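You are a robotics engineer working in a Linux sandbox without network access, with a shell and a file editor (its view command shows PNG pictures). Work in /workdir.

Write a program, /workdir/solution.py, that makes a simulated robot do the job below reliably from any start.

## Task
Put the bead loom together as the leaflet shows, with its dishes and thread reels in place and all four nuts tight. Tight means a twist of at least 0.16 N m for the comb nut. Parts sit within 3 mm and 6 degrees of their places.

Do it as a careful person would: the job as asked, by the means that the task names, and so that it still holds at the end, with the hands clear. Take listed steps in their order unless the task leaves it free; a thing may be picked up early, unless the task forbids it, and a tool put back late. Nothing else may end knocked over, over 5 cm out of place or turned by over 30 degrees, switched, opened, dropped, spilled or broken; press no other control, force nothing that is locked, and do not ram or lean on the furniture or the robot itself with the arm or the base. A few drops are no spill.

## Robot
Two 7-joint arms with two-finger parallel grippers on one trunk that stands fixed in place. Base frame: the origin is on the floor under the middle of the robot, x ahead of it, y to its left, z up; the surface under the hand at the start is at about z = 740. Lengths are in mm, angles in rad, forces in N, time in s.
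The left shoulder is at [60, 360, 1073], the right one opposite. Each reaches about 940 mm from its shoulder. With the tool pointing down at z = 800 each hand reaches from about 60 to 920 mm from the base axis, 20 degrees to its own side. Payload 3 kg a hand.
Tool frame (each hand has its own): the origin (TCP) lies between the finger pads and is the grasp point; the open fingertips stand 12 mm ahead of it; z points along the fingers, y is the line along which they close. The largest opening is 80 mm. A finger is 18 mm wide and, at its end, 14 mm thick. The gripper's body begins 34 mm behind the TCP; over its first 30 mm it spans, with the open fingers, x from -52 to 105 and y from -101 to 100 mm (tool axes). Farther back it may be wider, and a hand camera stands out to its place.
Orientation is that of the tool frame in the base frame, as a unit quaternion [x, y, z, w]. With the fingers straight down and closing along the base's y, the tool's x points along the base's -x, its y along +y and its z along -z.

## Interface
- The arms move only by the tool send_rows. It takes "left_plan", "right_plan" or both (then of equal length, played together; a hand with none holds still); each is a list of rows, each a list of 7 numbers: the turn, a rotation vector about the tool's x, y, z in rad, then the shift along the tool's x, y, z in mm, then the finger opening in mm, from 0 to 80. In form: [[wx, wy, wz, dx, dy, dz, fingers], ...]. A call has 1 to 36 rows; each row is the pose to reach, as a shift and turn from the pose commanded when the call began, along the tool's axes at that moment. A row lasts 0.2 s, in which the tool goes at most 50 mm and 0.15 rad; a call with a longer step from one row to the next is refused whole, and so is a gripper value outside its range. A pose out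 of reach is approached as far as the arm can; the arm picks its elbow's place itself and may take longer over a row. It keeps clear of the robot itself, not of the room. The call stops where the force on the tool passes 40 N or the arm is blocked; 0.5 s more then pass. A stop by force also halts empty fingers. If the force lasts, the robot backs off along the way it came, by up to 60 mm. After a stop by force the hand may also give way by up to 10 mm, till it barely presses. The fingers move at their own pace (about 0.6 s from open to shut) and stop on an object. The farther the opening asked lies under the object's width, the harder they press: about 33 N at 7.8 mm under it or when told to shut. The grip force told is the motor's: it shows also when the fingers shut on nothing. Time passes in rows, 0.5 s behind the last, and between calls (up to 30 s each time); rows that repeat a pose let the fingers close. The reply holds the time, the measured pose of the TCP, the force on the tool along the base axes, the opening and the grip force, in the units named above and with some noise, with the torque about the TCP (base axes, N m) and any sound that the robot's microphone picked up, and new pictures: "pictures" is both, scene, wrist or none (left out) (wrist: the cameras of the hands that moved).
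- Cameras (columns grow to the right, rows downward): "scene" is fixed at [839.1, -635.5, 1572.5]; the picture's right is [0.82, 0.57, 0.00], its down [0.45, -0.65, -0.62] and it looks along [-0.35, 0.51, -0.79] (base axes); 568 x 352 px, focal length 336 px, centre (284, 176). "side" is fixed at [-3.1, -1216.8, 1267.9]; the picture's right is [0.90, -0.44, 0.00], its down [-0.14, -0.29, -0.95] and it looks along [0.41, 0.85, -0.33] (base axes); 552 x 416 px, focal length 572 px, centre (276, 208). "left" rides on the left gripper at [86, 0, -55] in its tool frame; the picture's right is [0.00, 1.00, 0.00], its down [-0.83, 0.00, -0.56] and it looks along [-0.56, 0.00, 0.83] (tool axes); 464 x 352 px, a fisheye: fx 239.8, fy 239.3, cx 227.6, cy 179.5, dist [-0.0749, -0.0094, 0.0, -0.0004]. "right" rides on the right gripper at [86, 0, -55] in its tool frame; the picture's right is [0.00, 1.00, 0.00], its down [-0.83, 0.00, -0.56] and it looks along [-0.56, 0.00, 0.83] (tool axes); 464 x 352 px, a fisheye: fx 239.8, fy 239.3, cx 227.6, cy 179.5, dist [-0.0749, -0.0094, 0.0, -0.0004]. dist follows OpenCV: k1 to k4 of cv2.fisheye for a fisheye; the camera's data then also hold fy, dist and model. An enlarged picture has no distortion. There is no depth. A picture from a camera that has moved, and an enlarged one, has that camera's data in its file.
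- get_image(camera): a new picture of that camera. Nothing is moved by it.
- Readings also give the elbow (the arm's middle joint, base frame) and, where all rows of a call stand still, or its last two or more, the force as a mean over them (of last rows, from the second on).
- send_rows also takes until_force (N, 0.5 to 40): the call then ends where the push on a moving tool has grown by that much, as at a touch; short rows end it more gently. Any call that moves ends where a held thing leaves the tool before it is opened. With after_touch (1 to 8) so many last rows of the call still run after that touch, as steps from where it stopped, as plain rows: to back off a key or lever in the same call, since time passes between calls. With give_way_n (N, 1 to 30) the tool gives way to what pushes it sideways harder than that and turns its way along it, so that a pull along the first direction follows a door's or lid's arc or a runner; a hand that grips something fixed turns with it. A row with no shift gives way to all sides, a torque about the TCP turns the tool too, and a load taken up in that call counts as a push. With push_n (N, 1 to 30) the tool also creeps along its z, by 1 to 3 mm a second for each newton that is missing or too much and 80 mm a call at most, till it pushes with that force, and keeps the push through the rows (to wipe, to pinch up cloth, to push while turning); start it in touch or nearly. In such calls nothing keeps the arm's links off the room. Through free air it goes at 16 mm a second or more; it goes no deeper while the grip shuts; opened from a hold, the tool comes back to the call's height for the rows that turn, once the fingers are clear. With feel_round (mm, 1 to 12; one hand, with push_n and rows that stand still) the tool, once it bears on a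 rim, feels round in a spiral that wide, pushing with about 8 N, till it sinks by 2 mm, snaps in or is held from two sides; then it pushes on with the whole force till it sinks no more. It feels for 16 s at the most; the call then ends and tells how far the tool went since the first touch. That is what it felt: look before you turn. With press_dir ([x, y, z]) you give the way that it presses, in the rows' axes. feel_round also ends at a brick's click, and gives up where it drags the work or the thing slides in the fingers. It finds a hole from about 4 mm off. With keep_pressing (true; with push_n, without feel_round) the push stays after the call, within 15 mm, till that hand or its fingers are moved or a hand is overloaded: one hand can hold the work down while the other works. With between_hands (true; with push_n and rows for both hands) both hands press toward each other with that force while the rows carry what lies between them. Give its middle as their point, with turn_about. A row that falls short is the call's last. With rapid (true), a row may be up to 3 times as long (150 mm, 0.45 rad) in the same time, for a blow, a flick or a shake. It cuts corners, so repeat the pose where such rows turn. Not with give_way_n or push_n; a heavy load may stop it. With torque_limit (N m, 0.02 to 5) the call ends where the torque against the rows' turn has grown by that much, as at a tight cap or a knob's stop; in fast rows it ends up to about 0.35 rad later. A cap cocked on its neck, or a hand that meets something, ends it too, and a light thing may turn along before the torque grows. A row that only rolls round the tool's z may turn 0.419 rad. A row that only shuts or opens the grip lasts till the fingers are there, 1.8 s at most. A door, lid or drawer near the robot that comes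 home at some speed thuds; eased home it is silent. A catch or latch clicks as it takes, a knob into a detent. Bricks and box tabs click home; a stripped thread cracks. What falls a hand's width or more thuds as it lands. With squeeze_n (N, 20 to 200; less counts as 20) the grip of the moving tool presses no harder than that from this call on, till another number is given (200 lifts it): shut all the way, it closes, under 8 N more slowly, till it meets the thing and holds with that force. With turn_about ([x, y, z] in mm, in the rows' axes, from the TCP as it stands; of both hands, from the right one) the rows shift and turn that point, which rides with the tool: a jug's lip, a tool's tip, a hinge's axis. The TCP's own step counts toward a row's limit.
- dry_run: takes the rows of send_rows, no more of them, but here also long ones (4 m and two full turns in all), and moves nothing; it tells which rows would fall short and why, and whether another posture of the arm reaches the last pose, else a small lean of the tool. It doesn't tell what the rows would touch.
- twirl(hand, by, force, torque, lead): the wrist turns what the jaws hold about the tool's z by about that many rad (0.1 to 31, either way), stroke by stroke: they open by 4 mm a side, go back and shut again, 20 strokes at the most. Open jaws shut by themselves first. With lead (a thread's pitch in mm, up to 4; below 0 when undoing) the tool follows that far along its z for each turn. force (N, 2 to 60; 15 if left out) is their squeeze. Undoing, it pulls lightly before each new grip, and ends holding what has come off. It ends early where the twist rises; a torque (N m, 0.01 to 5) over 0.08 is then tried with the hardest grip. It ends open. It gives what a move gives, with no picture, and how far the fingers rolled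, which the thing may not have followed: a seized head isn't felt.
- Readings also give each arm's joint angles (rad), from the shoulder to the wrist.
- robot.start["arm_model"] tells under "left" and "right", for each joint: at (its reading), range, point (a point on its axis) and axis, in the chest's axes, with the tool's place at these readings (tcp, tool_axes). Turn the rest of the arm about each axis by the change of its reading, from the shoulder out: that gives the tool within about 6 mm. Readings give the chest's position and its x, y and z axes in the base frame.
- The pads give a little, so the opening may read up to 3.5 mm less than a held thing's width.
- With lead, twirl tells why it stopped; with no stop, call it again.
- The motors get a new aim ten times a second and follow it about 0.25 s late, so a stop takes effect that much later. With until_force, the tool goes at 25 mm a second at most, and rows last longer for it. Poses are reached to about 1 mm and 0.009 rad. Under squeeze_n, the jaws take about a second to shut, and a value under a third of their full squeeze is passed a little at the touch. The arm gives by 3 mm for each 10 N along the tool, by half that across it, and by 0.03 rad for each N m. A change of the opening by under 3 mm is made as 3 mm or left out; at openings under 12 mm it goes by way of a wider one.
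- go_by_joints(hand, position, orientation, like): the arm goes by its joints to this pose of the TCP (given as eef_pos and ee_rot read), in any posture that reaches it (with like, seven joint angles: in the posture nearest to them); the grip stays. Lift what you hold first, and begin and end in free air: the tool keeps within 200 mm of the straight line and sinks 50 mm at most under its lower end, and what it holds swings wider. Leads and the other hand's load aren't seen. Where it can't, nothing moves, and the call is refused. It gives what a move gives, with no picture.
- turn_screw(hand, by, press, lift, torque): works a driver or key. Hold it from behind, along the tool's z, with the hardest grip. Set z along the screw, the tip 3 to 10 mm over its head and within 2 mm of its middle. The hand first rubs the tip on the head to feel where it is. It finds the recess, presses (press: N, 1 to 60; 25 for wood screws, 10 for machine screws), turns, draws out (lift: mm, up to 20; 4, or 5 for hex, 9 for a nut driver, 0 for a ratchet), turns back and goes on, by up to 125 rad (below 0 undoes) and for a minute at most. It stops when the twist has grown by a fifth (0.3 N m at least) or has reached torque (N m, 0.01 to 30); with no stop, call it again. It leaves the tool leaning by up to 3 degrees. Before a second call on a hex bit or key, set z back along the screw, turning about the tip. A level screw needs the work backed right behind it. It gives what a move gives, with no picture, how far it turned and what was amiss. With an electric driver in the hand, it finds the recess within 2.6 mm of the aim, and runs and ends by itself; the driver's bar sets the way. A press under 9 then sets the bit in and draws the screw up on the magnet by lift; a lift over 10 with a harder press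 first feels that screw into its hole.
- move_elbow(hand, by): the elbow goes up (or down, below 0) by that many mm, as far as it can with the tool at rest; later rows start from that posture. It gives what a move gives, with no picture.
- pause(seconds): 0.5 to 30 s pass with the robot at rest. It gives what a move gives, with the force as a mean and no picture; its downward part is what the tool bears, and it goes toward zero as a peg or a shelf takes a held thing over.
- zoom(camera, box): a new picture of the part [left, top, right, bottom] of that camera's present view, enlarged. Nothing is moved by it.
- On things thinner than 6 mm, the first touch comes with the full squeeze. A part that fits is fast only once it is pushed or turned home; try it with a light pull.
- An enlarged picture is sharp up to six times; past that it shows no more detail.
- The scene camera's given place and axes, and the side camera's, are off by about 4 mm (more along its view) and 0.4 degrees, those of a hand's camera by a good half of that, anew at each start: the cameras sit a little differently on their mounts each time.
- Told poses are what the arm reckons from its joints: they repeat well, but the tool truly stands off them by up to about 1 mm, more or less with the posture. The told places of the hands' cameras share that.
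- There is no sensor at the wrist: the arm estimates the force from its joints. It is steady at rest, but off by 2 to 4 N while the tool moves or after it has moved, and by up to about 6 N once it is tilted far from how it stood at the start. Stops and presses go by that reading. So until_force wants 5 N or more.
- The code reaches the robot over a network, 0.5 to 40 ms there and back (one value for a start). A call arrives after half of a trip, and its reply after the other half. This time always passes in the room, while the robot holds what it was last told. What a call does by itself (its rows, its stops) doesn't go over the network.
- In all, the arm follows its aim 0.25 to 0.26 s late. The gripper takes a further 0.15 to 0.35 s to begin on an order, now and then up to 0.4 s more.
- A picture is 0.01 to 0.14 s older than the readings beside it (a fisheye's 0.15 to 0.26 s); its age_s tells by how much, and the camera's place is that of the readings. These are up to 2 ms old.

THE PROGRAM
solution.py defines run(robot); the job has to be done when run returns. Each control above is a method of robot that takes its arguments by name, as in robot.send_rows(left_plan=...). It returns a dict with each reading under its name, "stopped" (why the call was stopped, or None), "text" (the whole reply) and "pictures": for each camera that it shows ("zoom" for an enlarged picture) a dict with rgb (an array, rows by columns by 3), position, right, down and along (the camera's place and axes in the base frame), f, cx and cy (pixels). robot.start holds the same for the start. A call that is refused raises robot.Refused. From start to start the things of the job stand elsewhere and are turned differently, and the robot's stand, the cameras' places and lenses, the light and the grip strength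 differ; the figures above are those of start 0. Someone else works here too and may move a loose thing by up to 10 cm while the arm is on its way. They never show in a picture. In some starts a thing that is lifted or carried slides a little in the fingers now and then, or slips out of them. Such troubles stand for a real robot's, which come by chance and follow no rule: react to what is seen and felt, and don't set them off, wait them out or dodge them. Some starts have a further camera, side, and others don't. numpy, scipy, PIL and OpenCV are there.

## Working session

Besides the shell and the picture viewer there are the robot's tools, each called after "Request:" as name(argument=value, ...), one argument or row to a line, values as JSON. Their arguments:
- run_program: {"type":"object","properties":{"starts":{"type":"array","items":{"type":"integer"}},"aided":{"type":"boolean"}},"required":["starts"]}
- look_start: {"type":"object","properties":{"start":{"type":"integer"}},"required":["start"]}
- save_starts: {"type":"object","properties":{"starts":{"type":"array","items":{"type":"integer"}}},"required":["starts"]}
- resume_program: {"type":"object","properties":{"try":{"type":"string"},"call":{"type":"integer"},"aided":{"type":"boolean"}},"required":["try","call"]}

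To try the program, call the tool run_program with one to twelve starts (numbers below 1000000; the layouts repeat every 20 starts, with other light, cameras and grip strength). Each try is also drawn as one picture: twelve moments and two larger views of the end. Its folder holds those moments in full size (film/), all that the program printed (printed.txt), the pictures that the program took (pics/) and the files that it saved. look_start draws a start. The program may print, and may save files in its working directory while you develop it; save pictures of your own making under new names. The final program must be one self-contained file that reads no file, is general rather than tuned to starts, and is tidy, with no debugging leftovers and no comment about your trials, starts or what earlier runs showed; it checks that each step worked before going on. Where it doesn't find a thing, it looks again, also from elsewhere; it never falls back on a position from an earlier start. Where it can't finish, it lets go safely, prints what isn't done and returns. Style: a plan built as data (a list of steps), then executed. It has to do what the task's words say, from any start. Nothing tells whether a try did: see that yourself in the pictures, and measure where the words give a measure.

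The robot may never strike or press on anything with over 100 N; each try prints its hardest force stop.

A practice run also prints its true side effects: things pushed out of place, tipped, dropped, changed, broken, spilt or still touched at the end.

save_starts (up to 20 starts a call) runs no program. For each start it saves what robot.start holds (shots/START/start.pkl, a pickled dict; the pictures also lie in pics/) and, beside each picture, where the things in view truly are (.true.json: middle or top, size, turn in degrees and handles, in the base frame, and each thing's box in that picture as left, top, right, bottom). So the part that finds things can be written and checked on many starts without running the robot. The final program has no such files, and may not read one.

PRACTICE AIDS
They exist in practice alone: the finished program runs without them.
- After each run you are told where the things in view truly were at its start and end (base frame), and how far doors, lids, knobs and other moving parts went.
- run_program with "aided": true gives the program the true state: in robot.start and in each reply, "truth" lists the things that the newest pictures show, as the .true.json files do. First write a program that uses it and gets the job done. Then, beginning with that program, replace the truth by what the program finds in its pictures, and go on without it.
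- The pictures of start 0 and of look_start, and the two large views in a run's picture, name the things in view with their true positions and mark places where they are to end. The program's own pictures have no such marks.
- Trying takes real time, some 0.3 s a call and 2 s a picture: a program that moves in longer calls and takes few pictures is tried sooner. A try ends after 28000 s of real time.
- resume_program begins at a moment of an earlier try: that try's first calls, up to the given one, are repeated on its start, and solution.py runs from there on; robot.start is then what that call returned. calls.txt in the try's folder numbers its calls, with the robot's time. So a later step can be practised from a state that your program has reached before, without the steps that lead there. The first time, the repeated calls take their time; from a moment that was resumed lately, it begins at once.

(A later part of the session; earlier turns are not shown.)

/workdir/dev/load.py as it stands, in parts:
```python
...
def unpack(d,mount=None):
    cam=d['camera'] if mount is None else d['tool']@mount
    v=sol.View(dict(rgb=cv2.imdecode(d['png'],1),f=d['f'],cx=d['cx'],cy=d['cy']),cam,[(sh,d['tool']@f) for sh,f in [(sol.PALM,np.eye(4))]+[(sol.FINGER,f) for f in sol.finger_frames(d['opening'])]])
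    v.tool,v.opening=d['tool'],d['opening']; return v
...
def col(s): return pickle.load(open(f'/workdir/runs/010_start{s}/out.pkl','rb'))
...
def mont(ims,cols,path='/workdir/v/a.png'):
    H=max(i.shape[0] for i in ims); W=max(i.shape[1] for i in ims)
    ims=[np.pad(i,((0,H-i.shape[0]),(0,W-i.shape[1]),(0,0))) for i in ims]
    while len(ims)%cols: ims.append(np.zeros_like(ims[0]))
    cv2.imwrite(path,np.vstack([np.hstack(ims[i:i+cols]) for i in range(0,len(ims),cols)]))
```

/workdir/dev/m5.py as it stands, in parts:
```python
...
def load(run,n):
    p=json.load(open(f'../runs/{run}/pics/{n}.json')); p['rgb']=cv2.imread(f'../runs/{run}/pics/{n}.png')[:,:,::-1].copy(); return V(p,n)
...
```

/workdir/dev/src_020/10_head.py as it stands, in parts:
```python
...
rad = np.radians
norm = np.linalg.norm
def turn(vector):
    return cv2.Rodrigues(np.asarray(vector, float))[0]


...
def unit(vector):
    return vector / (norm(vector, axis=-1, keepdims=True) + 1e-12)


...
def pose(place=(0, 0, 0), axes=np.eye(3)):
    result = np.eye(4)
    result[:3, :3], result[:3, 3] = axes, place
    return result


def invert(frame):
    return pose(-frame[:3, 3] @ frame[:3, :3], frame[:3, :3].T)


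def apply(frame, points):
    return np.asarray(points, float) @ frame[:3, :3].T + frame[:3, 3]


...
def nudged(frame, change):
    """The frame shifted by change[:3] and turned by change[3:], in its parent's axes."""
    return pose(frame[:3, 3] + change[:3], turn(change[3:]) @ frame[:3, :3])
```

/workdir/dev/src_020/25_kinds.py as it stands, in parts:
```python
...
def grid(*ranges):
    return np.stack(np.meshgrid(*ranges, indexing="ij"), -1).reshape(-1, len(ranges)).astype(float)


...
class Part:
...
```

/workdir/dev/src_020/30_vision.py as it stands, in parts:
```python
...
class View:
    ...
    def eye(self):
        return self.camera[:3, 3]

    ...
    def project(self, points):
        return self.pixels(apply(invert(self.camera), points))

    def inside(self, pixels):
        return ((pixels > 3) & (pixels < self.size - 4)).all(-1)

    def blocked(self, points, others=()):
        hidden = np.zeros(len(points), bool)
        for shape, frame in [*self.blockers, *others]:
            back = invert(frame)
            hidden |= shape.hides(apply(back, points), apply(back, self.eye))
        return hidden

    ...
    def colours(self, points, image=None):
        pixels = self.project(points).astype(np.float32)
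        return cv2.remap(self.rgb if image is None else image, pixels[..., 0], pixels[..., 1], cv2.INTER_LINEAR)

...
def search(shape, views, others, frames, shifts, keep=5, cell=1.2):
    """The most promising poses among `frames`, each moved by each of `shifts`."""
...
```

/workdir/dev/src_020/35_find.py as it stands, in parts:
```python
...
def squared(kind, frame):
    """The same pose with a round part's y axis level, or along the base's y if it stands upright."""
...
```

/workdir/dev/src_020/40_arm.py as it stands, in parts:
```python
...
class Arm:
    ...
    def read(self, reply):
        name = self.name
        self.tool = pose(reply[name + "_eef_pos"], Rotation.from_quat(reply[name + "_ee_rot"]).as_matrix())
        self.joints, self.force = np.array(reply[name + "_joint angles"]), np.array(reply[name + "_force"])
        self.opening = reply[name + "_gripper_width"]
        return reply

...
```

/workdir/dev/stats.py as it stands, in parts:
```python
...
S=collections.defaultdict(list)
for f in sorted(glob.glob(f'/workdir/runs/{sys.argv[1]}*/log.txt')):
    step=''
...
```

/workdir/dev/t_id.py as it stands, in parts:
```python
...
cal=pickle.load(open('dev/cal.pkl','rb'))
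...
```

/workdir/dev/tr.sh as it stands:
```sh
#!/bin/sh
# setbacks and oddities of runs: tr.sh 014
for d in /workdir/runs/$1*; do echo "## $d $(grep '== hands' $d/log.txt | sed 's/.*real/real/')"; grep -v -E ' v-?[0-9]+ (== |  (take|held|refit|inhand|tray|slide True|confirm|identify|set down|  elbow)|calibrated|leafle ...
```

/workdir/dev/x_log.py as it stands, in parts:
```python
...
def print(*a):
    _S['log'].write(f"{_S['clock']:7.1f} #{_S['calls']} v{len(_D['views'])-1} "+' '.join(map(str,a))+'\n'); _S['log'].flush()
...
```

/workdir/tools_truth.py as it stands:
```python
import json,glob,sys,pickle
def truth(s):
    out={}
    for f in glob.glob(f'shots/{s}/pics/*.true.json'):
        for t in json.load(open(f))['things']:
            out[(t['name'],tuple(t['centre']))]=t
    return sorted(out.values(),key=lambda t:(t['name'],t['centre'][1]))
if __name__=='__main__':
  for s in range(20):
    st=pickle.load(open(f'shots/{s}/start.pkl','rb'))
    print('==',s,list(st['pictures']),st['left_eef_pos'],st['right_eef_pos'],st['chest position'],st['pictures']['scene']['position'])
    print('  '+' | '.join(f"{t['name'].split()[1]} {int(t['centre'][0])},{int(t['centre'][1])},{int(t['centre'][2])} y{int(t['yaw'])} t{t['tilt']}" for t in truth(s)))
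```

```bash
cd /workdir; cat /tmp/t_plan.txt | cut -c1-260 | tail -17; dev/tr.sh 020 150 | grep -v -E 'no longer in|did not get where it should: left the tool'
```

```text
3 30s di:l0.4(0,0) di:l0.5(10,8) re:l2.3(45,29)~1[16]l0.4(0,0) re:l0.4(0,0) ch:l0.3(0,0) ch:l0.5(0,0) ch:r0.3(0,0) ch:r0.5(0,0) ro:r1.5(8,8) ro:r1.4(8,8) co:l0.6(8,8) co:r0.6(8,8) nu:l0.4(0,0) nu:r1.0(0,0) nu:l1.4(0,0) nu:l5.1(7,58)~1[25]r0.4(0,0)
4 22s di:l0.4(0,0) di:r0.7(0,0) re:r1.1(0,0) re:r1.0(0,0) ch:l0.3(0,0) ch:l0.5(0,0) ch:r0.3(0,0) ch:r0.5(0,0) ro:r1.4(0,0) ro:r1.6(8,8) co:r0.6(0,0) co:l0.7(8,8) nu:l0.7(0,0) nu:r1.0(0,0) nu:r2.3(7,23) nu:r4.2(15,50)~1[25]l0.4(0,0)
5 36s di:l0.3(0,0) di:r0.7(14,15) re:r0.9(0,0) re:l0.9(8,8) MOVE[  -4. -252.   19.]1.1 ch:l0.3(0,0) ch:l0.5(0,0) ch:r0.3(0,0) ch:r0.5(0,0) ro:l1.4(8,8) ro:r1.4(8,8) co:l0.7(8,8) co:l0.6(0,0) nu:l0.5(0,0) nu:r0.4(0,0) nu:l0.6(0,0) nu:l1.5(15,15)
6 41s di:r0.6(10,8) di:l0.6(18,8) re:l1.0(0,0) re:r0.6(0,0) ch:l0.3(0,0) ch:l0.5(0,0) ch:r0.3(0,0) ch:r0.5(0,0) ro:r1.5(8,8) ro:l1.4(0,0) co:r0.6(0,0) co:l0.6(0,0) nu:l0.5(0,0) nu:r0.4(0,0) nu:r0.5(0,0) nu:r0.5(0,0)
7 38s di:r0.5(0,0) di:l0.5(10,8) re:l0.7(0,0) re:l0.7(8,8) ch:l0.3(0,0) ch:l0.5(0,0) ch:r0.3(0,0) ch:r0.5(0,0) ro:l1.4(8,8) ro:r1.4(8,8) co:r0.6(0,0) co:r0.6(8,8) nu:l0.5(0,0) nu:r0.9(0,0) nu:r1.6(23,23) nu:r1.7(30,30)
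8 27s di:r0.6(8,8) di:r1.0(8,8) re:r0.5(0,0) re:l1.0(7,8) ch:l0.3(0,0) ch:l0.5(0,0) ch:r0.3(0,0) ch:r0.5(0,0) ro:l1.3(0,0) ro:r1.3(8,8) co:l0.5(0,0) co:r0.5(0,0) nu:l1.3(23,23) nu:r1.3(0,0) nu:r1.2(7,8) nu:r2.0(36,15)
9 38s di:l0.7(17,8) di:r0.7(0,0) re:r0.5(0,0) re:r1.2(0,0) ch:l0.3(0,0) ch:l0.5(0,0) ch:r0.3(0,0) ch:r0.5(0,0) ro:l1.3(0,0) ro:r1.3(8,8) co:l0.5(0,0) co:r0.5(0,0) nu:l0.7(0,0) nu:r1.0(0,0) nu:r1.9(35,15) nu:l2.1(11,23)
10 118s di:l0.8(7,8) di:r0.9(8,8) re:r0.4(0,0) re:l1.2(15,15) ch:l0.3(0,0) ch:l0.5(0,0) ch:r0.3(0,0) ch:r0.5(0,0) ro:r1.4(0,0) ro:l1.5(8,8) co:r0.6(0,0) co:l0.6(0,0) nu:l0.5(0,0) nu:r0.7(0,0) nu:l1.5(15,15) nu:r2.1(13,45)
11 125s di:r0.5(0,0) di:l1.2(9,23) re:l2.8(45,29)~1[16]r0.4(0,0) re:r1.3(15,15) ch:l0.3(0,0) ch:l0.5(0,0) ch:r0.3(0,0) ch:r0.5(0,0) ro:l1.3(0,0) ro:r1.3(8,8) co:l0.5(0,0) co:r0.5(0,0) nu:l0.5(0,0) nu:l0.7(0,0) nu:r1.3(15,15) nu:l2.0(45,45)
12 127s di:l0.3(0,0) di:l0.3(0,0) re:l0.7(0,0) re:l3.9(7,58)~1[24]l0.5(8,8) MOVE[ 92. 170.   7.]1.4 ch:l0.3(0,0) ch:l0.5(0,0) ch:r0.3(0,0) ch:r0.5(0,0) ro:l1.3(0,0) ro:r1.3(15,15) co:l0.5(0,0) co:r0.5(0,0) nu:l0.5(0,0) nu:l0.6(0,0) nu:r0.9(5,8) nu:l1.4(0,0)
13 100s di:l0.5(0,0) di:r0.6(7,8) re:l1.4(15,15) re:l0.9(7,8) ch:l0.3(0,0) ch:l0.5(0,0) ch:r0.3(0,0) ch:r0.5(0,0) ro:r1.5(8,8) ro:l1.4(0,0) co:r0.6(0,0) co:l0.6(0,0) nu:r0.8(0,0) nu:l0.8(0,0) nu:l0.7(0,0) nu:l0.7(0,0)
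14 38s di:l0.4(0,0) di:l1.0(8,8) re:r0.7(0,0) re:r0.5(0,0) ch:l0.3(0,0) ch:l0.5(0,0) ch:r0.3(0,0) ch:r0.5(0,0) ro:l1.3(0,0) ro:r1.3(8,8) co:l0.5(0,0) co:r0.5(0,0) nu:l0.9(0,0) nu:r0.8(0,0) nu:r0.8(0,0) nu:r1.2(0,0)
15 39s di:r0.4(0,0) di:r0.8(12,15) re:r1.3(0,0) re:l0.7(0,0) MOVE[  3. 239.  16.]1.7 ch:l0.3(0,0) ch:l0.5(0,0) ch:r0.3(0,0) ch:r0.5(0,0) ro:r1.5(8,8) ro:r1.4(8,8) co:l0.6(8,8) co:r0.6(8,8) nu:l0.5(0,0) nu:l0.7(0,0) nu:r0.7(1,0) nu:l3.0(45,45)
16 36s di:l0.4(0,0) di:l0.7(15,8) re:l0.6(0,0) re:r1.3(30,30) ch:l0.3(0,0) ch:l0.5(0,0) ch:r0.4(0,0) ch:r0.5(0,0) ro:l1.5(8,8) ro:r1.3(15,15) co:l0.5(0,0) co:r0.6(0,0) nu:l0.6(0,0) nu:r1.4(8,8) nu:r1.0(0,0) nu:r1.9(35,15)
17 36s di:l0.6(10,8) di:l0.7(0,0) re:l0.4(0,0) re:l1.2(0,0) ch:l0.3(0,0) ch:l0.5(0,0) ch:r0.3(0,0) ch:r0.5(0,0) ro:l1.5(8,8) ro:r1.3(0,0) co:l0.5(0,0) co:r0.5(0,0) nu:l0.6(7,8) nu:l1.0(8,8) nu:r0.9(0,0) nu:r1.1(0,0)
18 48s di:r0.3(0,0) di:l0.3(0,0) re:r3.0(23,51)~1[16]l0.4(0,0) re:r0.8(0,0) ch:l0.3(0,0) ch:l0.5(0,0) ch:r0.3(0,0) ch:r0.5(0,0) ro:r1.4(0,0) ro:r1.6(8,8) co:r0.6(0,0) co:l0.7(8,8) nu:l0.6(0,0) nu:l0.7(0,0) nu:r0.7(0,0) nu:l0.9(0,0)
19 48s di:l0.7(0,0) di:r0.9(0,0) re:r0.5(0,0) re:l0.8(0,0) ch:l0.3(0,0) ch:l0.5(0,0) ch:r0.3(0,0) ch:r0.5(0,0) ro:l1.4(8,8) ro:r1.4(8,8) co:l0.6(8,8) co:l0.6(0,0) nu:r0.8(0,0) nu:r0.6(0,0) nu:r0.5(0,0) nu:r0.8(0,0)
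## /workdir/runs/020_start12 real 1845 cpu 429
  241.3 #190 v38   DROP bead dish at [-23.26  33.83  69.34]
  350.6 #278 v52   DROP green reel at [ -0.33 397.28  61.53]
  399.0 #308 v56 green reel on the right pin: the green reel has to be looked for
  483.4 #363 v65 nuts out of the loom's way: the comb nut has to be looked for
  518.6 #389 v69   DROP loom cheek at [ 35.36 216.18  57.66]
  566.9 #431 v77   slide False [ 0.16 -0.73 14.45] F [-0.2  0.5  1.5] calls 7
  566.9 #431 v77 near left cheek: the loom cheek did not go in
  611.6 #470 v82   DROP loom cheek at [  34.62 -214.7    68.18]
  632.3 #482 v84 far right cheek: the loom cheek has to be looked for
  713.4 #542 v93   DROP loom cheek at [ -42.01 -125.86   74.19]
  856.3 #591 v101 near right cheek: the loom cheek has to be looked for
  994.4 #679 v114   DROP warp roller at [-120.32  255.26  103.76]
 1138.0 #806 v133   DROP warp comb at [ -59.51 -153.49  135.8 ]
 1546.8 #1054 v180     send_rows {}  {'heard': 'thud'}
 1547.9 #1055 v180   DROP comb nut at [-82.13  44.53 128.48]
 1679.2 #1157 v197 The loom is put together.
(+1 repeats)
## /workdir/runs/020_start18 real 1237 cpu 235
  390.9 #288 v51 green reel on the right pin: the green reel has to be looked for
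  477.9 #355 v60   DROP loom cheek at [ 42.19 125.2   73.92]
  517.2 #392 v66   DROP loom cheek at [  4.42 238.86  69.89]
  727.3 #505 v86   DROP loom cheek at [  35.57 -313.48   50.68]
  845.2 #601 v102   DROP warp comb at [-37.6  139.44 144.76]
  952.7 #679 v114   DROP warp comb at [  -0.08 -111.58  151.66]
 1128.0 #823 v136 The loom is put together.
## /workdir/runs/020_start3 real 1107 cpu 141
  279.8 #221 v41   DROP bead dish at [-210.89 -123.97   77.19]
  374.4 #285 v50 yellow reel on the left pin: the yellow reel has to be looked for
  496.5 #376 v64   DROP loom cheek at [ 34.82 215.59  68.15]
  538.2 #415 v70   DROP loom cheek at [ 34.56 315.13  67.73]
  558.2 #427 v72 near left cheek: the loom cheek has to be looked for
  775.9 #612 v101     send_rows {}  {'heard': 'thud'}
  777.0 #613 v101   DROP warp comb at [-120.66  195.12  121.43]
  843.7 #674 v110     send_rows {}  {'heard': 'thud'}
  844.9 #675 v110   DROP warp comb at [-120.08 -194.38  109.18]
 1042.7 #831 v134 near right nut on its stud: the comb nut has to be looked for
 1095.9 #874 v141 The loom is put together.
## /workdir/runs/020_start4 real 1690 cpu 251
  430.8 #317 v57   DROP loom cheek at [ 40.53 126.07  73.4 ]
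  471.7 #355 v63   DROP loom cheek at [ 35.45 315.54  68.98]
  477.1 #360 v64     send_rows {} stopped in row 6 (left hand): the held thing left the tool; the commanded pose is now the measured one {}
  477.1 #360 v64 near left cheek: the left arm did not get where it should: stopped in row 6 (left hand): the held thing left the tool; the commanded 
  554.7 #392 v68 near left cheek: the loom cheek has to be looked for
  639.9 #458 v79   slide False [ 0.44  0.17 14.07] F [0.8 1.  0.4] calls 7
  639.9 #458 v79 far right cheek: the loom cheek did not go in
  694.6 #493 v84     send_rows {} stopped in row 5 (left hand): the held thing left the tool; the commanded pose is now the measured one {}
  694.6 #493 v84 near right cheek: the left arm did not get where it should: stopped in row 5 (left hand): the held thing left the tool; the commanded
  766.4 #529 v88 near right cheek: the loom cheek has to be looked for
  856.0 #594 v97   DROP warp roller at [-90.73 226.89 127.86]
  949.8 #656 v106     send_rows {} stopped in row 5 (right hand): the held thing left the tool; the commanded pose is now the measured one {}
  949.8 #656 v106 right roller: the right arm did not get where it should: stopped in row 5 (right hand): the held thing left the tool; the commanded 
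 1008.9 #690 v110 right roller: the warp comb has to be looked for
 1118.8 #782 v124   DROP warp comb at [ -90.6  -173.81  119.56]
 1177.3 #816 v128     send_rows {} stopped in row 24 (left hand): the held thing left the tool; the commanded pose is now the measured one {}
 1177.3 #816 v128 right comb: the left arm did not get where it should: stopped in row 24 (left hand): the held thing left the tool; the commanded pos
 1231.9 #851 v132 right comb: the warp comb has to be looked for
 1351.5 #943 v146     send_rows {} stopped in row 5 (right hand): the held thing left the tool; the commanded pose is now the measured one {}
 1351.5 #943 v146 near left nut on its stud: the right arm did not get where it should: stopped in row 5 (right hand): the held thing left the tool; t
 1380.9 #971 v150   DROP comb nut at [  45.   -253.7   133.39]
 1480.1 #1048 v164 near right nut on its stud: the comb nut has to be looked for
 1535.2 #1091 v171 The loom is put together.
## /workdir/runs/020_start7 real 1385 cpu 200
  380.4 #279 v51   DROP green reel at [  6.15 102.76 100.18]
  442.8 #324 v58 green reel on the right pin: the green reel has to be looked for
  562.9 #420 v73   DROP loom cheek at [ 34.49 315.12  68.04]
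  577.2 #432 v76   slide False [ 0.2  -0.25 16.7 ] F [2.9 0.  2.2] calls 3
  577.2 #432 v76 near left cheek: the loom cheek did not go in
  595.0 #442 v77 near left cheek: the loom cheek has to be looked for
  688.7 #515 v89   DROP loom cheek at [  35.97 -314.95   68.09]
  756.0 #550 v95   DROP loom cheek at [-127.37  -23.61   43.3 ]
  810.8 #577 v99 near right cheek: the loom cheek has to be looked for
  862.9 #613 v105   slide False [ 0.9   0.13 14.73] F [0.2 2.3 0.1] calls 7
  862.9 #613 v105 near right cheek: the loom cheek did not go in
  901.9 #648 v110   DROP warp roller at [-118.3   256.59   55.01]
 1026.8 #745 v124   DROP warp comb at [-119.08  195.19  105.43]
 1105.9 #804 v133   DROP warp comb at [-119.33 -194.15   97.45]
 1310.1 #974 v160 The loom is put together.
## /workdir/runs/020_start9 real 1477 cpu 275
  257.5 #190 v38     send_rows {} stopped in row 5 (left hand): the held thing left the tool; the commanded pose is now the measured one {}
  257.5 #190 v38 left dish: the left arm did not get where it should: stopped in row 5 (left hand): the held thing left the tool; the commanded pose i
  352.7 #268 v51   DROP bead dish at [-21.67 -34.77  93.97]
  462.2 #350 v65   DROP loom cheek at [ 34.32 214.89  67.71]
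  502.6 #388 v71   DROP loom cheek at [ 34.49 315.01  67.46]
  522.8 #400 v73 near left cheek: the loom cheek has to be looked for
  605.3 #464 v82   DROP loom cheek at [  38.48 -155.33   72.07]
  705.2 #522 v92   DROP loom cheek at [  37.69 -193.46  110.66]
  788.9 #580 v101   DROP warp roller at [-119.93  254.94   54.76]
  900.2 #672 v115   DROP warp comb at [-119.21  195.23   72.33]
 1095.7 #814 v143   DROP warp comb at [ -30.8  -132.44  141.44]
 1170.2 #876 v152     send_rows {} stopped in row 8 (left hand): the held thing left the tool; the commanded pose is now the measured one {}
 1170.2 #876 v152 far left nut on its stud: the left arm did not get where it should: stopped in row 8 (left hand): the held thing left the tool; the 
 1347.0 #1017 v174 The loom is put together.
```

```bash
cd /workdir/dev; cat t_rest.py; echo ------; cat t_plan.py; echo -----; cat t_leaf2.py; echo ----; cat t_m.py; ls -la ../v | tail -20
```

```text
from t_plan import *
def chain(room,st,part):
    txt=''
    for att in range(4):
        goals=[partial(seat_options,room,st.kind,st.seat)]+[partial(rest_options,room,st.kind,r) for r in st.kind.rests]
        for gi,g in enumerate(goals):
            G=choose_grasp(room,[part],g)
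            if G: break
        if not G: return txt+'FAIL'
        A=G.arm; keep=A.aim,A.joints; pick=G.part.frame@G.twin@G.grip; A.joints=route(A,room.relief(G.part),A.aim,A.joints,pick,G.width+12,None)[1]; A.aim=pick
        tool,c=choose_goal(G.arm,room.relief(G.part),g,G.grip,G.width); A.aim,A.joints=keep
        txt+=f"{G.arm.name[0]}{G.cost:.1f}({lean(G.part.frame@G.twin@G.grip)},{lean(tool)})"
        if gi==0: return txt
        f=tool@invert(G.grip); r=st.kind.rests[gi-1]; txt+=f'~{gi}[{np.degrees(angle(f[:3,:3]@r,Z)):.0f}]'
        ax=swing(f[:3,:3]@r,Z)@f[:3,:3]
        G.part.frame=squared(st.kind,pose((*f[:2,3],752-(st.kind.shape.corners@ax[2]).min()),ax))
    return txt+'LOOP'
def one(a):
    s,title,up=a; rng=np.random.default_rng(s*7+len(title)); room=setup(s); t0=time.time()
    for st in PLAN:
        if st.action is fit_part:
            part=next(p for p in room.parts if p.kind is st.kind and not p.seated)
            if st.title==title: break
            part.frame,part.seated=room.tray@st.seat,True
    rel=room.relief(part); ax=turn(Z*rng.uniform(0,7))@swing({'X':X,'-X':-X,'Y':Y,'-Y':-Y,'Z':Z,'-Z':-Z}[up],Z)
    for _ in range(999):
        p=apply(room.tray,(rng.uniform(-190,0),rng.uniform(-340,340),12)); f=pose(p-Z*(st.kind.shape.corners@ax[2]).min(),ax)
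        if rel.under(apply(f,st.kind.shape.skin),2).max()<753: break
    part.frame=squared(st.kind,f)
    return f'{s} {title} {up} at {apply(invert(room.tray),p)[:2].round()} '+chain(room,st,part)+f' {time.time()-t0:.0f}s'
if __name__=='__main__':
    J=[(s,t,u) for t,U in(('right comb',['Y','-Z','X']),('near right cheek',['X','-X','Y','-Y']),('left roller',['X','Z'])) for u in U for s in(7,9,14,16,19)]
    with Pool(2) as p:
        for r in p.imap(one,J): print(r,flush=True)
------
"""offline: plan every layout from truth"""
from load import *; from sol import *
import time
from multiprocessing import Pool
L=pickle.load(open('dev/leaf.pkl','rb'))
class R: pass
def setup(s):
    r=R(); r.start=start(s); room=Room(r); room.board=room.tray=T=pose((*centre(s),740))
    room.leaflet=on_table(L[s]) if s in L else T@pose((125,0,0))
    room.parts=[Part(k,T@p) for k,p in RACKED]; reels=[YELLOW_REEL,GREEN_REEL]
    for t in sorted(truth(s),key=lambda t:-t['centre'][1]):
        n=t['name'].split()[-1]
        if n not in('dish','reel','nut'): continue
        k={'dish':BEAD_DISH,'nut':COMB_NUT}.get(n) or reels.pop(0)
        p=apply(invert(T),t['centre']); tilt=rad(t['tilt'] or 0)
        d=min([(abs(p[0]+200),np.pi),(abs(p[0]-80),0),(abs(p[1]-370),np.pi/2),(abs(p[1]+370),-np.pi/2)])[1]
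        room.parts.append(Part(k,squared(k,pose(t['centre'],turn(Z*d)@turn(Y*tilt)))))
    F=[f for f in pickle.load(open('dev/fits.pkl','rb')) if f[0]==s]
    if F: room.parts=room.parts[:8]+[Part({k.name:k for k in (BEAD_DISH,YELLOW_REEL,GREEN_REEL,COMB_NUT)}[n],f) for _,n,f in F]
    for a in room.arms:
        home=pose((500,360*a.side,1220),DOWN); j=a.joints
        for f in a.line(a.aim,home,50): j=a.follow(j,f) if a.follow(j,f) is not None else j
        a.joints,a.aim=j,home
    return room
def lean(t): return f'{np.degrees(np.arccos(min(1,-t[2,2]))):.0f}'
def one(s):
    room=setup(s); out=[]; t0=time.time()
    for st in PLAN:
        if st.action is free_nuts:
            def pick_up_(room,parts,seat=None):
                for r in parts[0].kind.rests:
                    g=partial(rest_options,room,parts[0].kind,r); G=choose_grasp(room,parts,g)
                    if G: break
                tool,c=choose_goal(G.arm,room.relief(G.part),g,G.grip,G.width); f=tool@invert(G.grip)
                out.append(f"MOVE{apply(invert(room.tray),G.part.frame[:3,3]).round()}{G.cost:.1f}")
                ax=swing(f[:3,:3]@r,Z)@f[:3,:3]; G.part.frame=squared(st.kind,pose((*f[:2,3],752-(st.kind.shape.corners@ax[2]).min()),ax))
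                raise Setback
            sol.pick_up=pick_up_
            for _ in range(4):
                try: free_nuts(room,st); break
                except Setback: pass
        if st.action is not fit_part: continue
        txt=''
        for att in range(4):
            parts=[p for p in room.parts if p.kind is st.kind and not p.seated]
            goals=[partial(seat_options,room,st.kind,st.seat)]+[partial(rest_options,room,st.kind,r) for r in st.kind.rests]
            for gi,g in enumerate(goals):
                G=choose_grasp(room,parts,g)
                if G: break
            if not G: txt+='FAIL'+str(apply(invert(room.tray),parts[0].frame[:3,3]).round()); G=R(); G.part=parts[0]; break
            tool,c=choose_goal(G.arm,room.relief(G.part),g,G.grip,G.width)
            txt+=f"{G.arm.name[0]}{G.cost:.1f}({lean(G.part.frame@G.twin@G.grip)},{lean(tool)})"
            if gi==0: break
            f=tool@invert(G.grip); r=st.kind.rests[gi-1]; txt+=f'~{gi}[{np.degrees(angle(f[:3,:3]@r,Z)):.0f}]'
            ax=swing(f[:3,:3]@r,Z)@f[:3,:3]
            G.part.frame=squared(st.kind,pose((*f[:2,3],752-(st.kind.shape.corners@ax[2]).min()),ax))
        G.part.frame,G.part.seated=room.tray@st.seat,True
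        out.append(st.kind.name.split()[-1][:2]+':'+txt)
    return f'{s} {time.time()-t0:.0f}s '+' '.join(out)
if __name__=='__main__':
    with Pool(2) as p:
        for r in p.imap(one,[int(a) for a in sys.argv[1:]]): print(r,flush=True)
-----
from t_id import *
L=pickle.load(open('dev/leaf.pkl','rb'))
ims=[]
for s in (3,4):
    o=col(s); 
    for k,n in (('leaflet','right'),('leaf_left','left')):
        v=unpack(o[k],cal[s,n][0])
        F=L[s]@pose((0,0,2),turn(-Y*rad(60)))
        P=apply(F,grid(np.arange(310,-15,-.8),np.arange(225,-225,-.8),[0])).reshape(407,563,3)
        im=np.ascontiguousarray(v.colours(P)[:,:,::-1]); ims.append(im)
        g=im.mean(2)
        if k=='leaf_left':
            print('bottom',[(round(310-.8*i,1),int(g[i,100:300].mean())) for i in range(368,394,1)])
            print('side',[(round(225-.8*j,1),int(g[300:370,j].mean())) for j in range(14,36,1)])
mont(ims,2)
----
"""t_m.py run:view[r] ... montage across runs"""
from load import *; import sol
ims=[]; size=int(os.environ.get('S',300)); C={}
for a in sys.argv[1:]:
    run,n=a.split(':'); D=C.setdefault(run,None) or pickle.load(open(f'runs/{run}/out.pkl','rb')); C[run]=D
    raw=n.endswith('r'); n=int(n.rstrip('r')); E=[e for e in D['events'] if n in e[1]]
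    ims.append(draw(unpack(D['views'][n]),[] if raw or not E else [(getattr(sol,k),f) for k,f in E[-1][2]],a[4:],size))
mont(ims,min(len(ims),int(os.environ.get('C',4))))
total 7656
drwxr-xr-x 2 agent agent    4096 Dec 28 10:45 .
drwxr-xr-x 8 agent agent    4096 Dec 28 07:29 ..
-rw-r--r-- 1 agent agent 1147580 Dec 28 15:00 a.png
-rw-r--r-- 1 agent agent  873040 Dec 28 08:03 b.png
-rw-r--r-- 1 agent agent 2880694 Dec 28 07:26 scenes0.png
-rw-r--r-- 1 agent agent 2918085 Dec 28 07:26 scenes1.png
```

```bash
cd /workdir/dev; cat load.py | head -60; cat t_id.py | head -20; cat > t_leaf3.py <<'E'
from t_id import *
L=pickle.load(open('dev/leaf.pkl','rb'))
ims=[]
for s in range(20):
    try:
        o=col(s); v=unpack(o['leaflet'],cal[s,'right'][0])
        F=L[s]@pose((0,0,2),turn(-Y*rad(60)))
        P=apply(F,grid(np.arange(300,0,-1.2),np.arange(210,-210,-1.2),[0])).reshape(250,350,3)
        ims.append(np.ascontiguousarray(v.colours(P)[:,:,::-1])); print(s,end=' ')
    except Exception as e: print(s,'x',repr(e)[:40])
mont(ims,4)
E
OMP_NUM_THREADS=1 python t_leaf3.py
```

```text
"""exec all src files into a module named sol"""
import glob,types,sys,pickle,os
os.chdir('/workdir'); sys.path.insert(0,'/workdir')
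def source(): return '\n'.join(open(f).read() for f in sorted(glob.glob('/workdir/dev/src/*.py')))
sol=types.ModuleType('sol'); sys.modules['sol']=sol
open('/tmp/sol_all.py','w').write(source())
exec(compile(source(),'/tmp/sol_all.py','exec'),sol.__dict__)
import numpy as np; np.set_printoptions(precision=2,suppress=True,linewidth=170)
from tools_truth import truth
def start(s): return pickle.load(open(f'/workdir/shots/{s}/start.pkl','rb'))
def centre(s):
    return np.mean([t['centre'][:2] for t in truth(s) if 'roller' in t['name']],0)+[120,0]
import cv2
def unpack(d,mount=None):
    cam=d['camera'] if mount is None else d['tool']@mount
    v=sol.View(dict(rgb=cv2.imdecode(d['png'],1),f=d['f'],cx=d['cx'],cy=d['cy']),cam,[(sh,d['tool']@f) for sh,f in [(sol.PALM,np.eye(4))]+[(sol.FINGER,f) for f in sol.finger_frames(d['opening'])]])
    v.tool,v.opening=d['tool'],d['opening']; return v
COL=[0,1,3,4,6,8,10,11,12,13,15,17]
def col(s): return pickle.load(open(f'/workdir/runs/010_start{s}/out.pkl','rb'))
def draw(v,pieces=(),text='',size=None,others=(),colour=(0,255,0)):
    im=np.ascontiguousarray(v.rgb[:,:,::-1]); 
    for shape,frame in pieces:
        p,_=v.outline(shape,frame,others)
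        for u in v.project(sol.apply(frame,p)): cv2.circle(im,tuple(int(round(a*8)) for a in u),10,colour,-1,cv2.LINE_AA,3)
    if size: k=size/max(im.shape[:2]); im=cv2.resize(im,None,fx=k,fy=k,interpolation=cv2.INTER_AREA if k<1 else cv2.INTER_CUBIC)
    cv2.putText(im,text,(3,13),0,.42,(0,255,255),1); return im
def mont(ims,cols,path='/workdir/v/a.png'):
    H=max(i.shape[0] for i in ims); W=max(i.shape[1] for i in ims)
    ims=[np.pad(i,((0,H-i.shape[0]),(0,W-i.shape[1]),(0,0))) for i in ims]
    while len(ims)%cols: ims.append(np.zeros_like(ims[0]))
    cv2.imwrite(path,np.vstack([np.hstack(ims[i:i+cols]) for i in range(0,len(ims),cols)]))
from load import *; from sol import *
import time
from multiprocessing import Pool
cal=pickle.load(open('dev/cal.pkl','rb'))
def leanings(up_to, step=rad(15)):
    return [turn(Z * a) @ turn(Y * tilt) for tilt in np.arange(0, up_to + 0.01, step)
            for a in np.linspace(0, 2 * np.pi, max(1, round(2 * np.pi * np.sin(tilt) / step)), endpoint=False)]
K={'dish':(DISH,np.pi),'reel':(REEL,np.pi/2),'nut':(NUT,np.pi)}
def fixed(T):
    o=[(TRAY,T)]
    for s in SIDES:
        for y in RACK_YS: o.append((CHEEK,T@pose((RACK_X,s*y,RACK_TOP),np.diag([-s,-s,1.]))))
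        o.append((ROLLER,T@pose((CRADLE_X,s*ROLLER_Y,32),turn(Y*np.pi/2))))
    return o
def one(s):
    o=col(s); res=[]; rng=np.random.default_rng(s)
    for i,t in enumerate(o['truth']):
        ks=[k for k in KS if f'thing_{i}_{k}' in o]
        if not ks: continue
        n=o[f'thing_{i}_{ks[0]}']['arm']; m,T=cal[s,n]
0 1 x KeyError(1)
2 x FileNotFoundError(2, 'No such file or di
3 4 x KeyError('leaflet')
5 x FileNotFoundError(2, 'No such file or di
6 7 x FileNotFoundError(2, 'No such file or di
8 x KeyError('leaflet')
9 x FileNotFoundError(2, 'No such file or di
10 11 12 13 14 x FileNotFoundError(2, 'No such file or di
15 16 x FileNotFoundError(2, 'No such file or di
17 18 x FileNotFoundError(2, 'No such file or di
19 x FileNotFoundError(2, 'No such file or di
```

```bash
cd /workdir/dev; cat > t_leaf3.py <<'E'
from load import *; from sol import *
import re
ims=[]
for d in sorted(glob.glob('runs/01[78]_start1*'),key=lambda d:int(d[-3:])):
    D=pickle.load(open(d+'/out.pkl','rb')); T=[e for e in D['events'] if e[0]=='cal'][-1][2][0][1]
    line=next(l for l in open(d+'/log.txt') if ' leaflet [' in l); n=int(re.search(r' v(\d+)',line)[1])
    num=np.array([float(x) for x in re.findall(r'-?\d+\.\d*',line.split('leaflet')[1])])
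    F=nudged(T,np.r_[num[:3],rad(num[3:])])@pose((0,0,2),turn(-Y*rad(60)))
    P=apply(F,grid(np.arange(300,0,-1.25),np.arange(210,-210,-1.25),[0])).reshape(240,336,3)
    out=np.zeros((240,336,3),np.uint8); bestq=np.zeros((240,336))
    for k in range(max(0,n-18),min(n+60,len(D['views']))):
        v=unpack(D['views'][k]); px=v.project(P); loc=apply(invert(v.camera),P)
        q=v.inside(px)*(loc[...,2]>0)*v.focal/norm(loc,axis=-1)*(unit(v.eye-P)@F[:3,2])*(v.eye[2]>1000)
        q*=~v.blocked(P.reshape(-1,3)).reshape(240,336)
        m=q>bestq; out[m]=v.colours(P)[m][:,::-1]; bestq[m]=q[m]
    cv2.putText(out,d[-3:],(3,13),0,.45,(0,0,255),1); ims.append(out)
mont(ims,4)
E
OMP_NUM_THREADS=1 python t_leaf3.py
```

```text
(no output)
```

View /workdir/v/a.png

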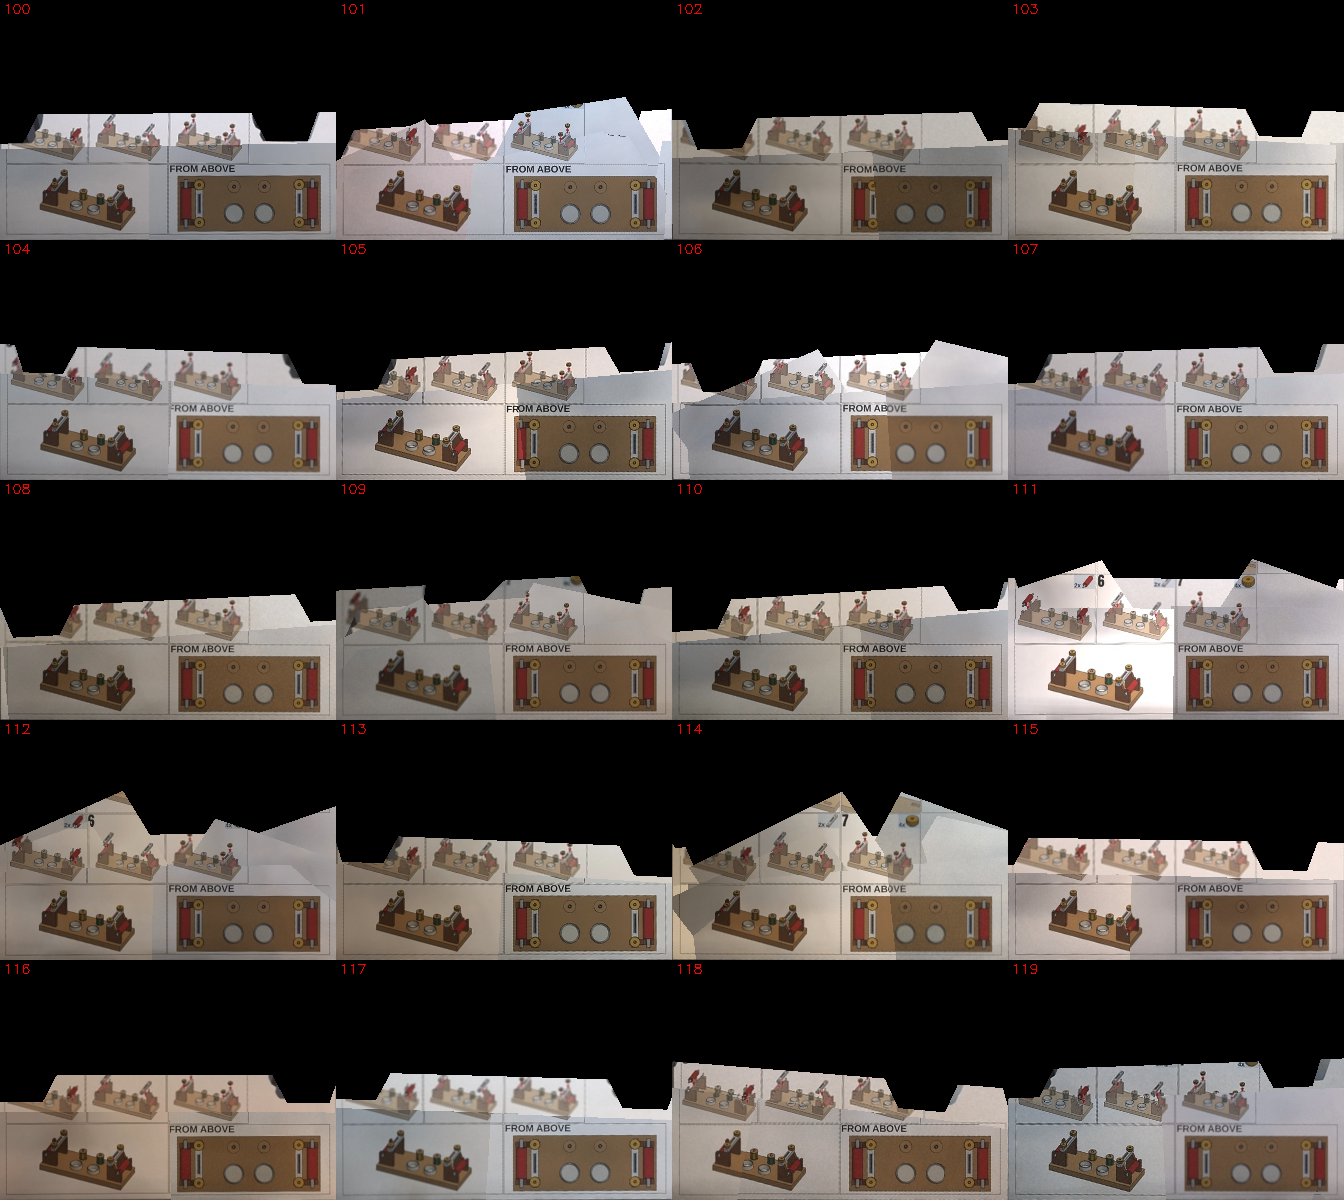

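```bash
cd /workdir/dev; cat > t_mix.py <<'E'
import t_plan; from t_plan import *
_setup=t_plan.setup
def setup2(code):
    a,b,flip=code%20,code//20%20,code//400%2
    room,other=_setup(a),_setup(b); M=np.diag([1,-1 if flip else 1,1,1.])
    room.parts=room.parts[:8]+[Part(p.kind,squared(p.kind,room.tray@M@invert(other.tray)@p.frame@M)) for p in other.parts[8:]]
    return room
t_plan.setup=setup2
if __name__=='__main__':
    rng=np.random.default_rng(int(sys.argv[1]))
    with Pool(2) as p:
        for r in p.imap(one,[int(c) for c in rng.choice(800,int(sys.argv[2]),replace=False)]): print(r,flush=True)
E
(OMP_NUM_THREADS=1 nohup python t_mix.py 1 80 > /tmp/t_mix.txt 2>&1 &)
python - <<'E'
import ast,re,glob
src='\n'.join(open(f).read() for f in sorted(glob.glob('/workdir/dev/src/*.py')))
t=ast.parse(src)
names=[n.id for n in ast.walk(t) if isinstance(n,ast.Name) and isinstance(n.ctx,ast.Load)]+[n.attr for n in ast.walk(t) if isinstance(n,ast.Attribute) and isinstance(n.ctx,ast.Load)]
used=set(names)
for n in ast.walk(t):
    if isinstance(n,(ast.FunctionDef,ast.ClassDef)) and n.name not in used and not n.name.startswith('__'): print('unused def',n.name)
    if isinstance(n,ast.Name) and isinstance(n.ctx,ast.Store) and n.id not in used and n.id!='_': print('unused name',n.id,n.lineno)
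    if isinstance(n,ast.Attribute) and isinstance(n.ctx,ast.Store) and n.attr not in used: print('unused attr',n.attr,n.lineno)
    if isinstance(n,(ast.Import,ast.ImportFrom)):
        for a in n.names:
            if (a.asname or a.name) not in used: print('unused import',a.name)
    if isinstance(n,ast.FunctionDef):
        loc={m.id for m in ast.walk(n) if isinstance(m,ast.Name) and isinstance(m.ctx,ast.Load)}
        for a in n.args.args:
            if a.arg not in loc and a.arg not in('self',): print('unused arg',n.name,a.arg)
        for m in ast.walk(n):
            if isinstance(m,ast.Name) and isinstance(m.ctx,ast.Store) and m.id not in loc and m.id!='_': print('unused local',n.name,m.id)
L=src.split('\n'); print(len(L),'lines; >120:',sum(len(l)>120 for l in L),'max',max(map(len,L)))
print([ (i+1,len(l)) for i,l in enumerate(L) if len(l)>120])
print('no doc:',[n.name for n in t.body if isinstance(n,(ast.FunctionDef,ast.ClassDef)) and not ast.get_docstring(n)])
E
cat build.py ed.py
```

```text
unused arg find_loom step
unused arg find_parts step
unused arg clear_hands step
unused def run
1858 lines; >120: 23 max 132
[(241, 130), (339, 126), (580, 121), (676, 131), (690, 129), (696, 124), (802, 125), (829, 125), (994, 124), (1128, 130), (1168, 121), (1170, 127), (1186, 121), (1190, 132), (1228, 124), (1317, 128), (1408, 127), (1416, 132), (1492, 121), (1495, 126), (1498, 125), (1598, 126), (1813, 126)]
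no doc: ['turn', 'turn_vector', 'unit', 'angle', 'pose', 'invert', 'apply', 'shifted', 'box', 'ring', 'drum', 'frame_line', 'finger_frames', 'grid', 'span', 'Kind', 'Part', 'camera_pose', 'Fit', 'best', 'raised', 'on_table', 'seat_options', 'lose', 'measure_board', 'clear_hands', 'Step', 'carry_out', 'run']
"""build.py [extra files...]: solution.py = src + extras"""
import glob,sys
src='\n'.join(open(f).read() for f in sorted(glob.glob('/workdir/dev/src/*.py')))
src+=''.join('\n\n'+open(f).read() for f in sys.argv[1:])
compile(src,'solution.py','exec')
open('/workdir/solution.py','w').write(src.rstrip()+'\n')
import re
def _p(f): return '/workdir/dev/'+('src/' if f[0].isdigit() else '')+f+('' if f.endswith('.py') else '.py')
def sub(f,a,b,n=1):
    p=_p(f); s=open(p).read(); assert s.count(a)==n or (n==0 and a in s),(f,a,s.count(a)); open(p,'w').write(s.replace(a,b))
def put(f,name,new):
    """replace a top-level def/class (or method) by name"""
    p=_p(f); s=open(p).read()
    m=re.search(r'^( *)(def|class) '+name+r'\b.*\n(?:(?:\1[ \t].*)?\n)*',s,re.M); assert m,(f,name)
    tail=m.group(0)[len(m.group(0).rstrip('\n')):]
    open(p,'w').write(s[:m.start()]+(new.strip('\n')+tail if new else '')+s[m.end():])
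```

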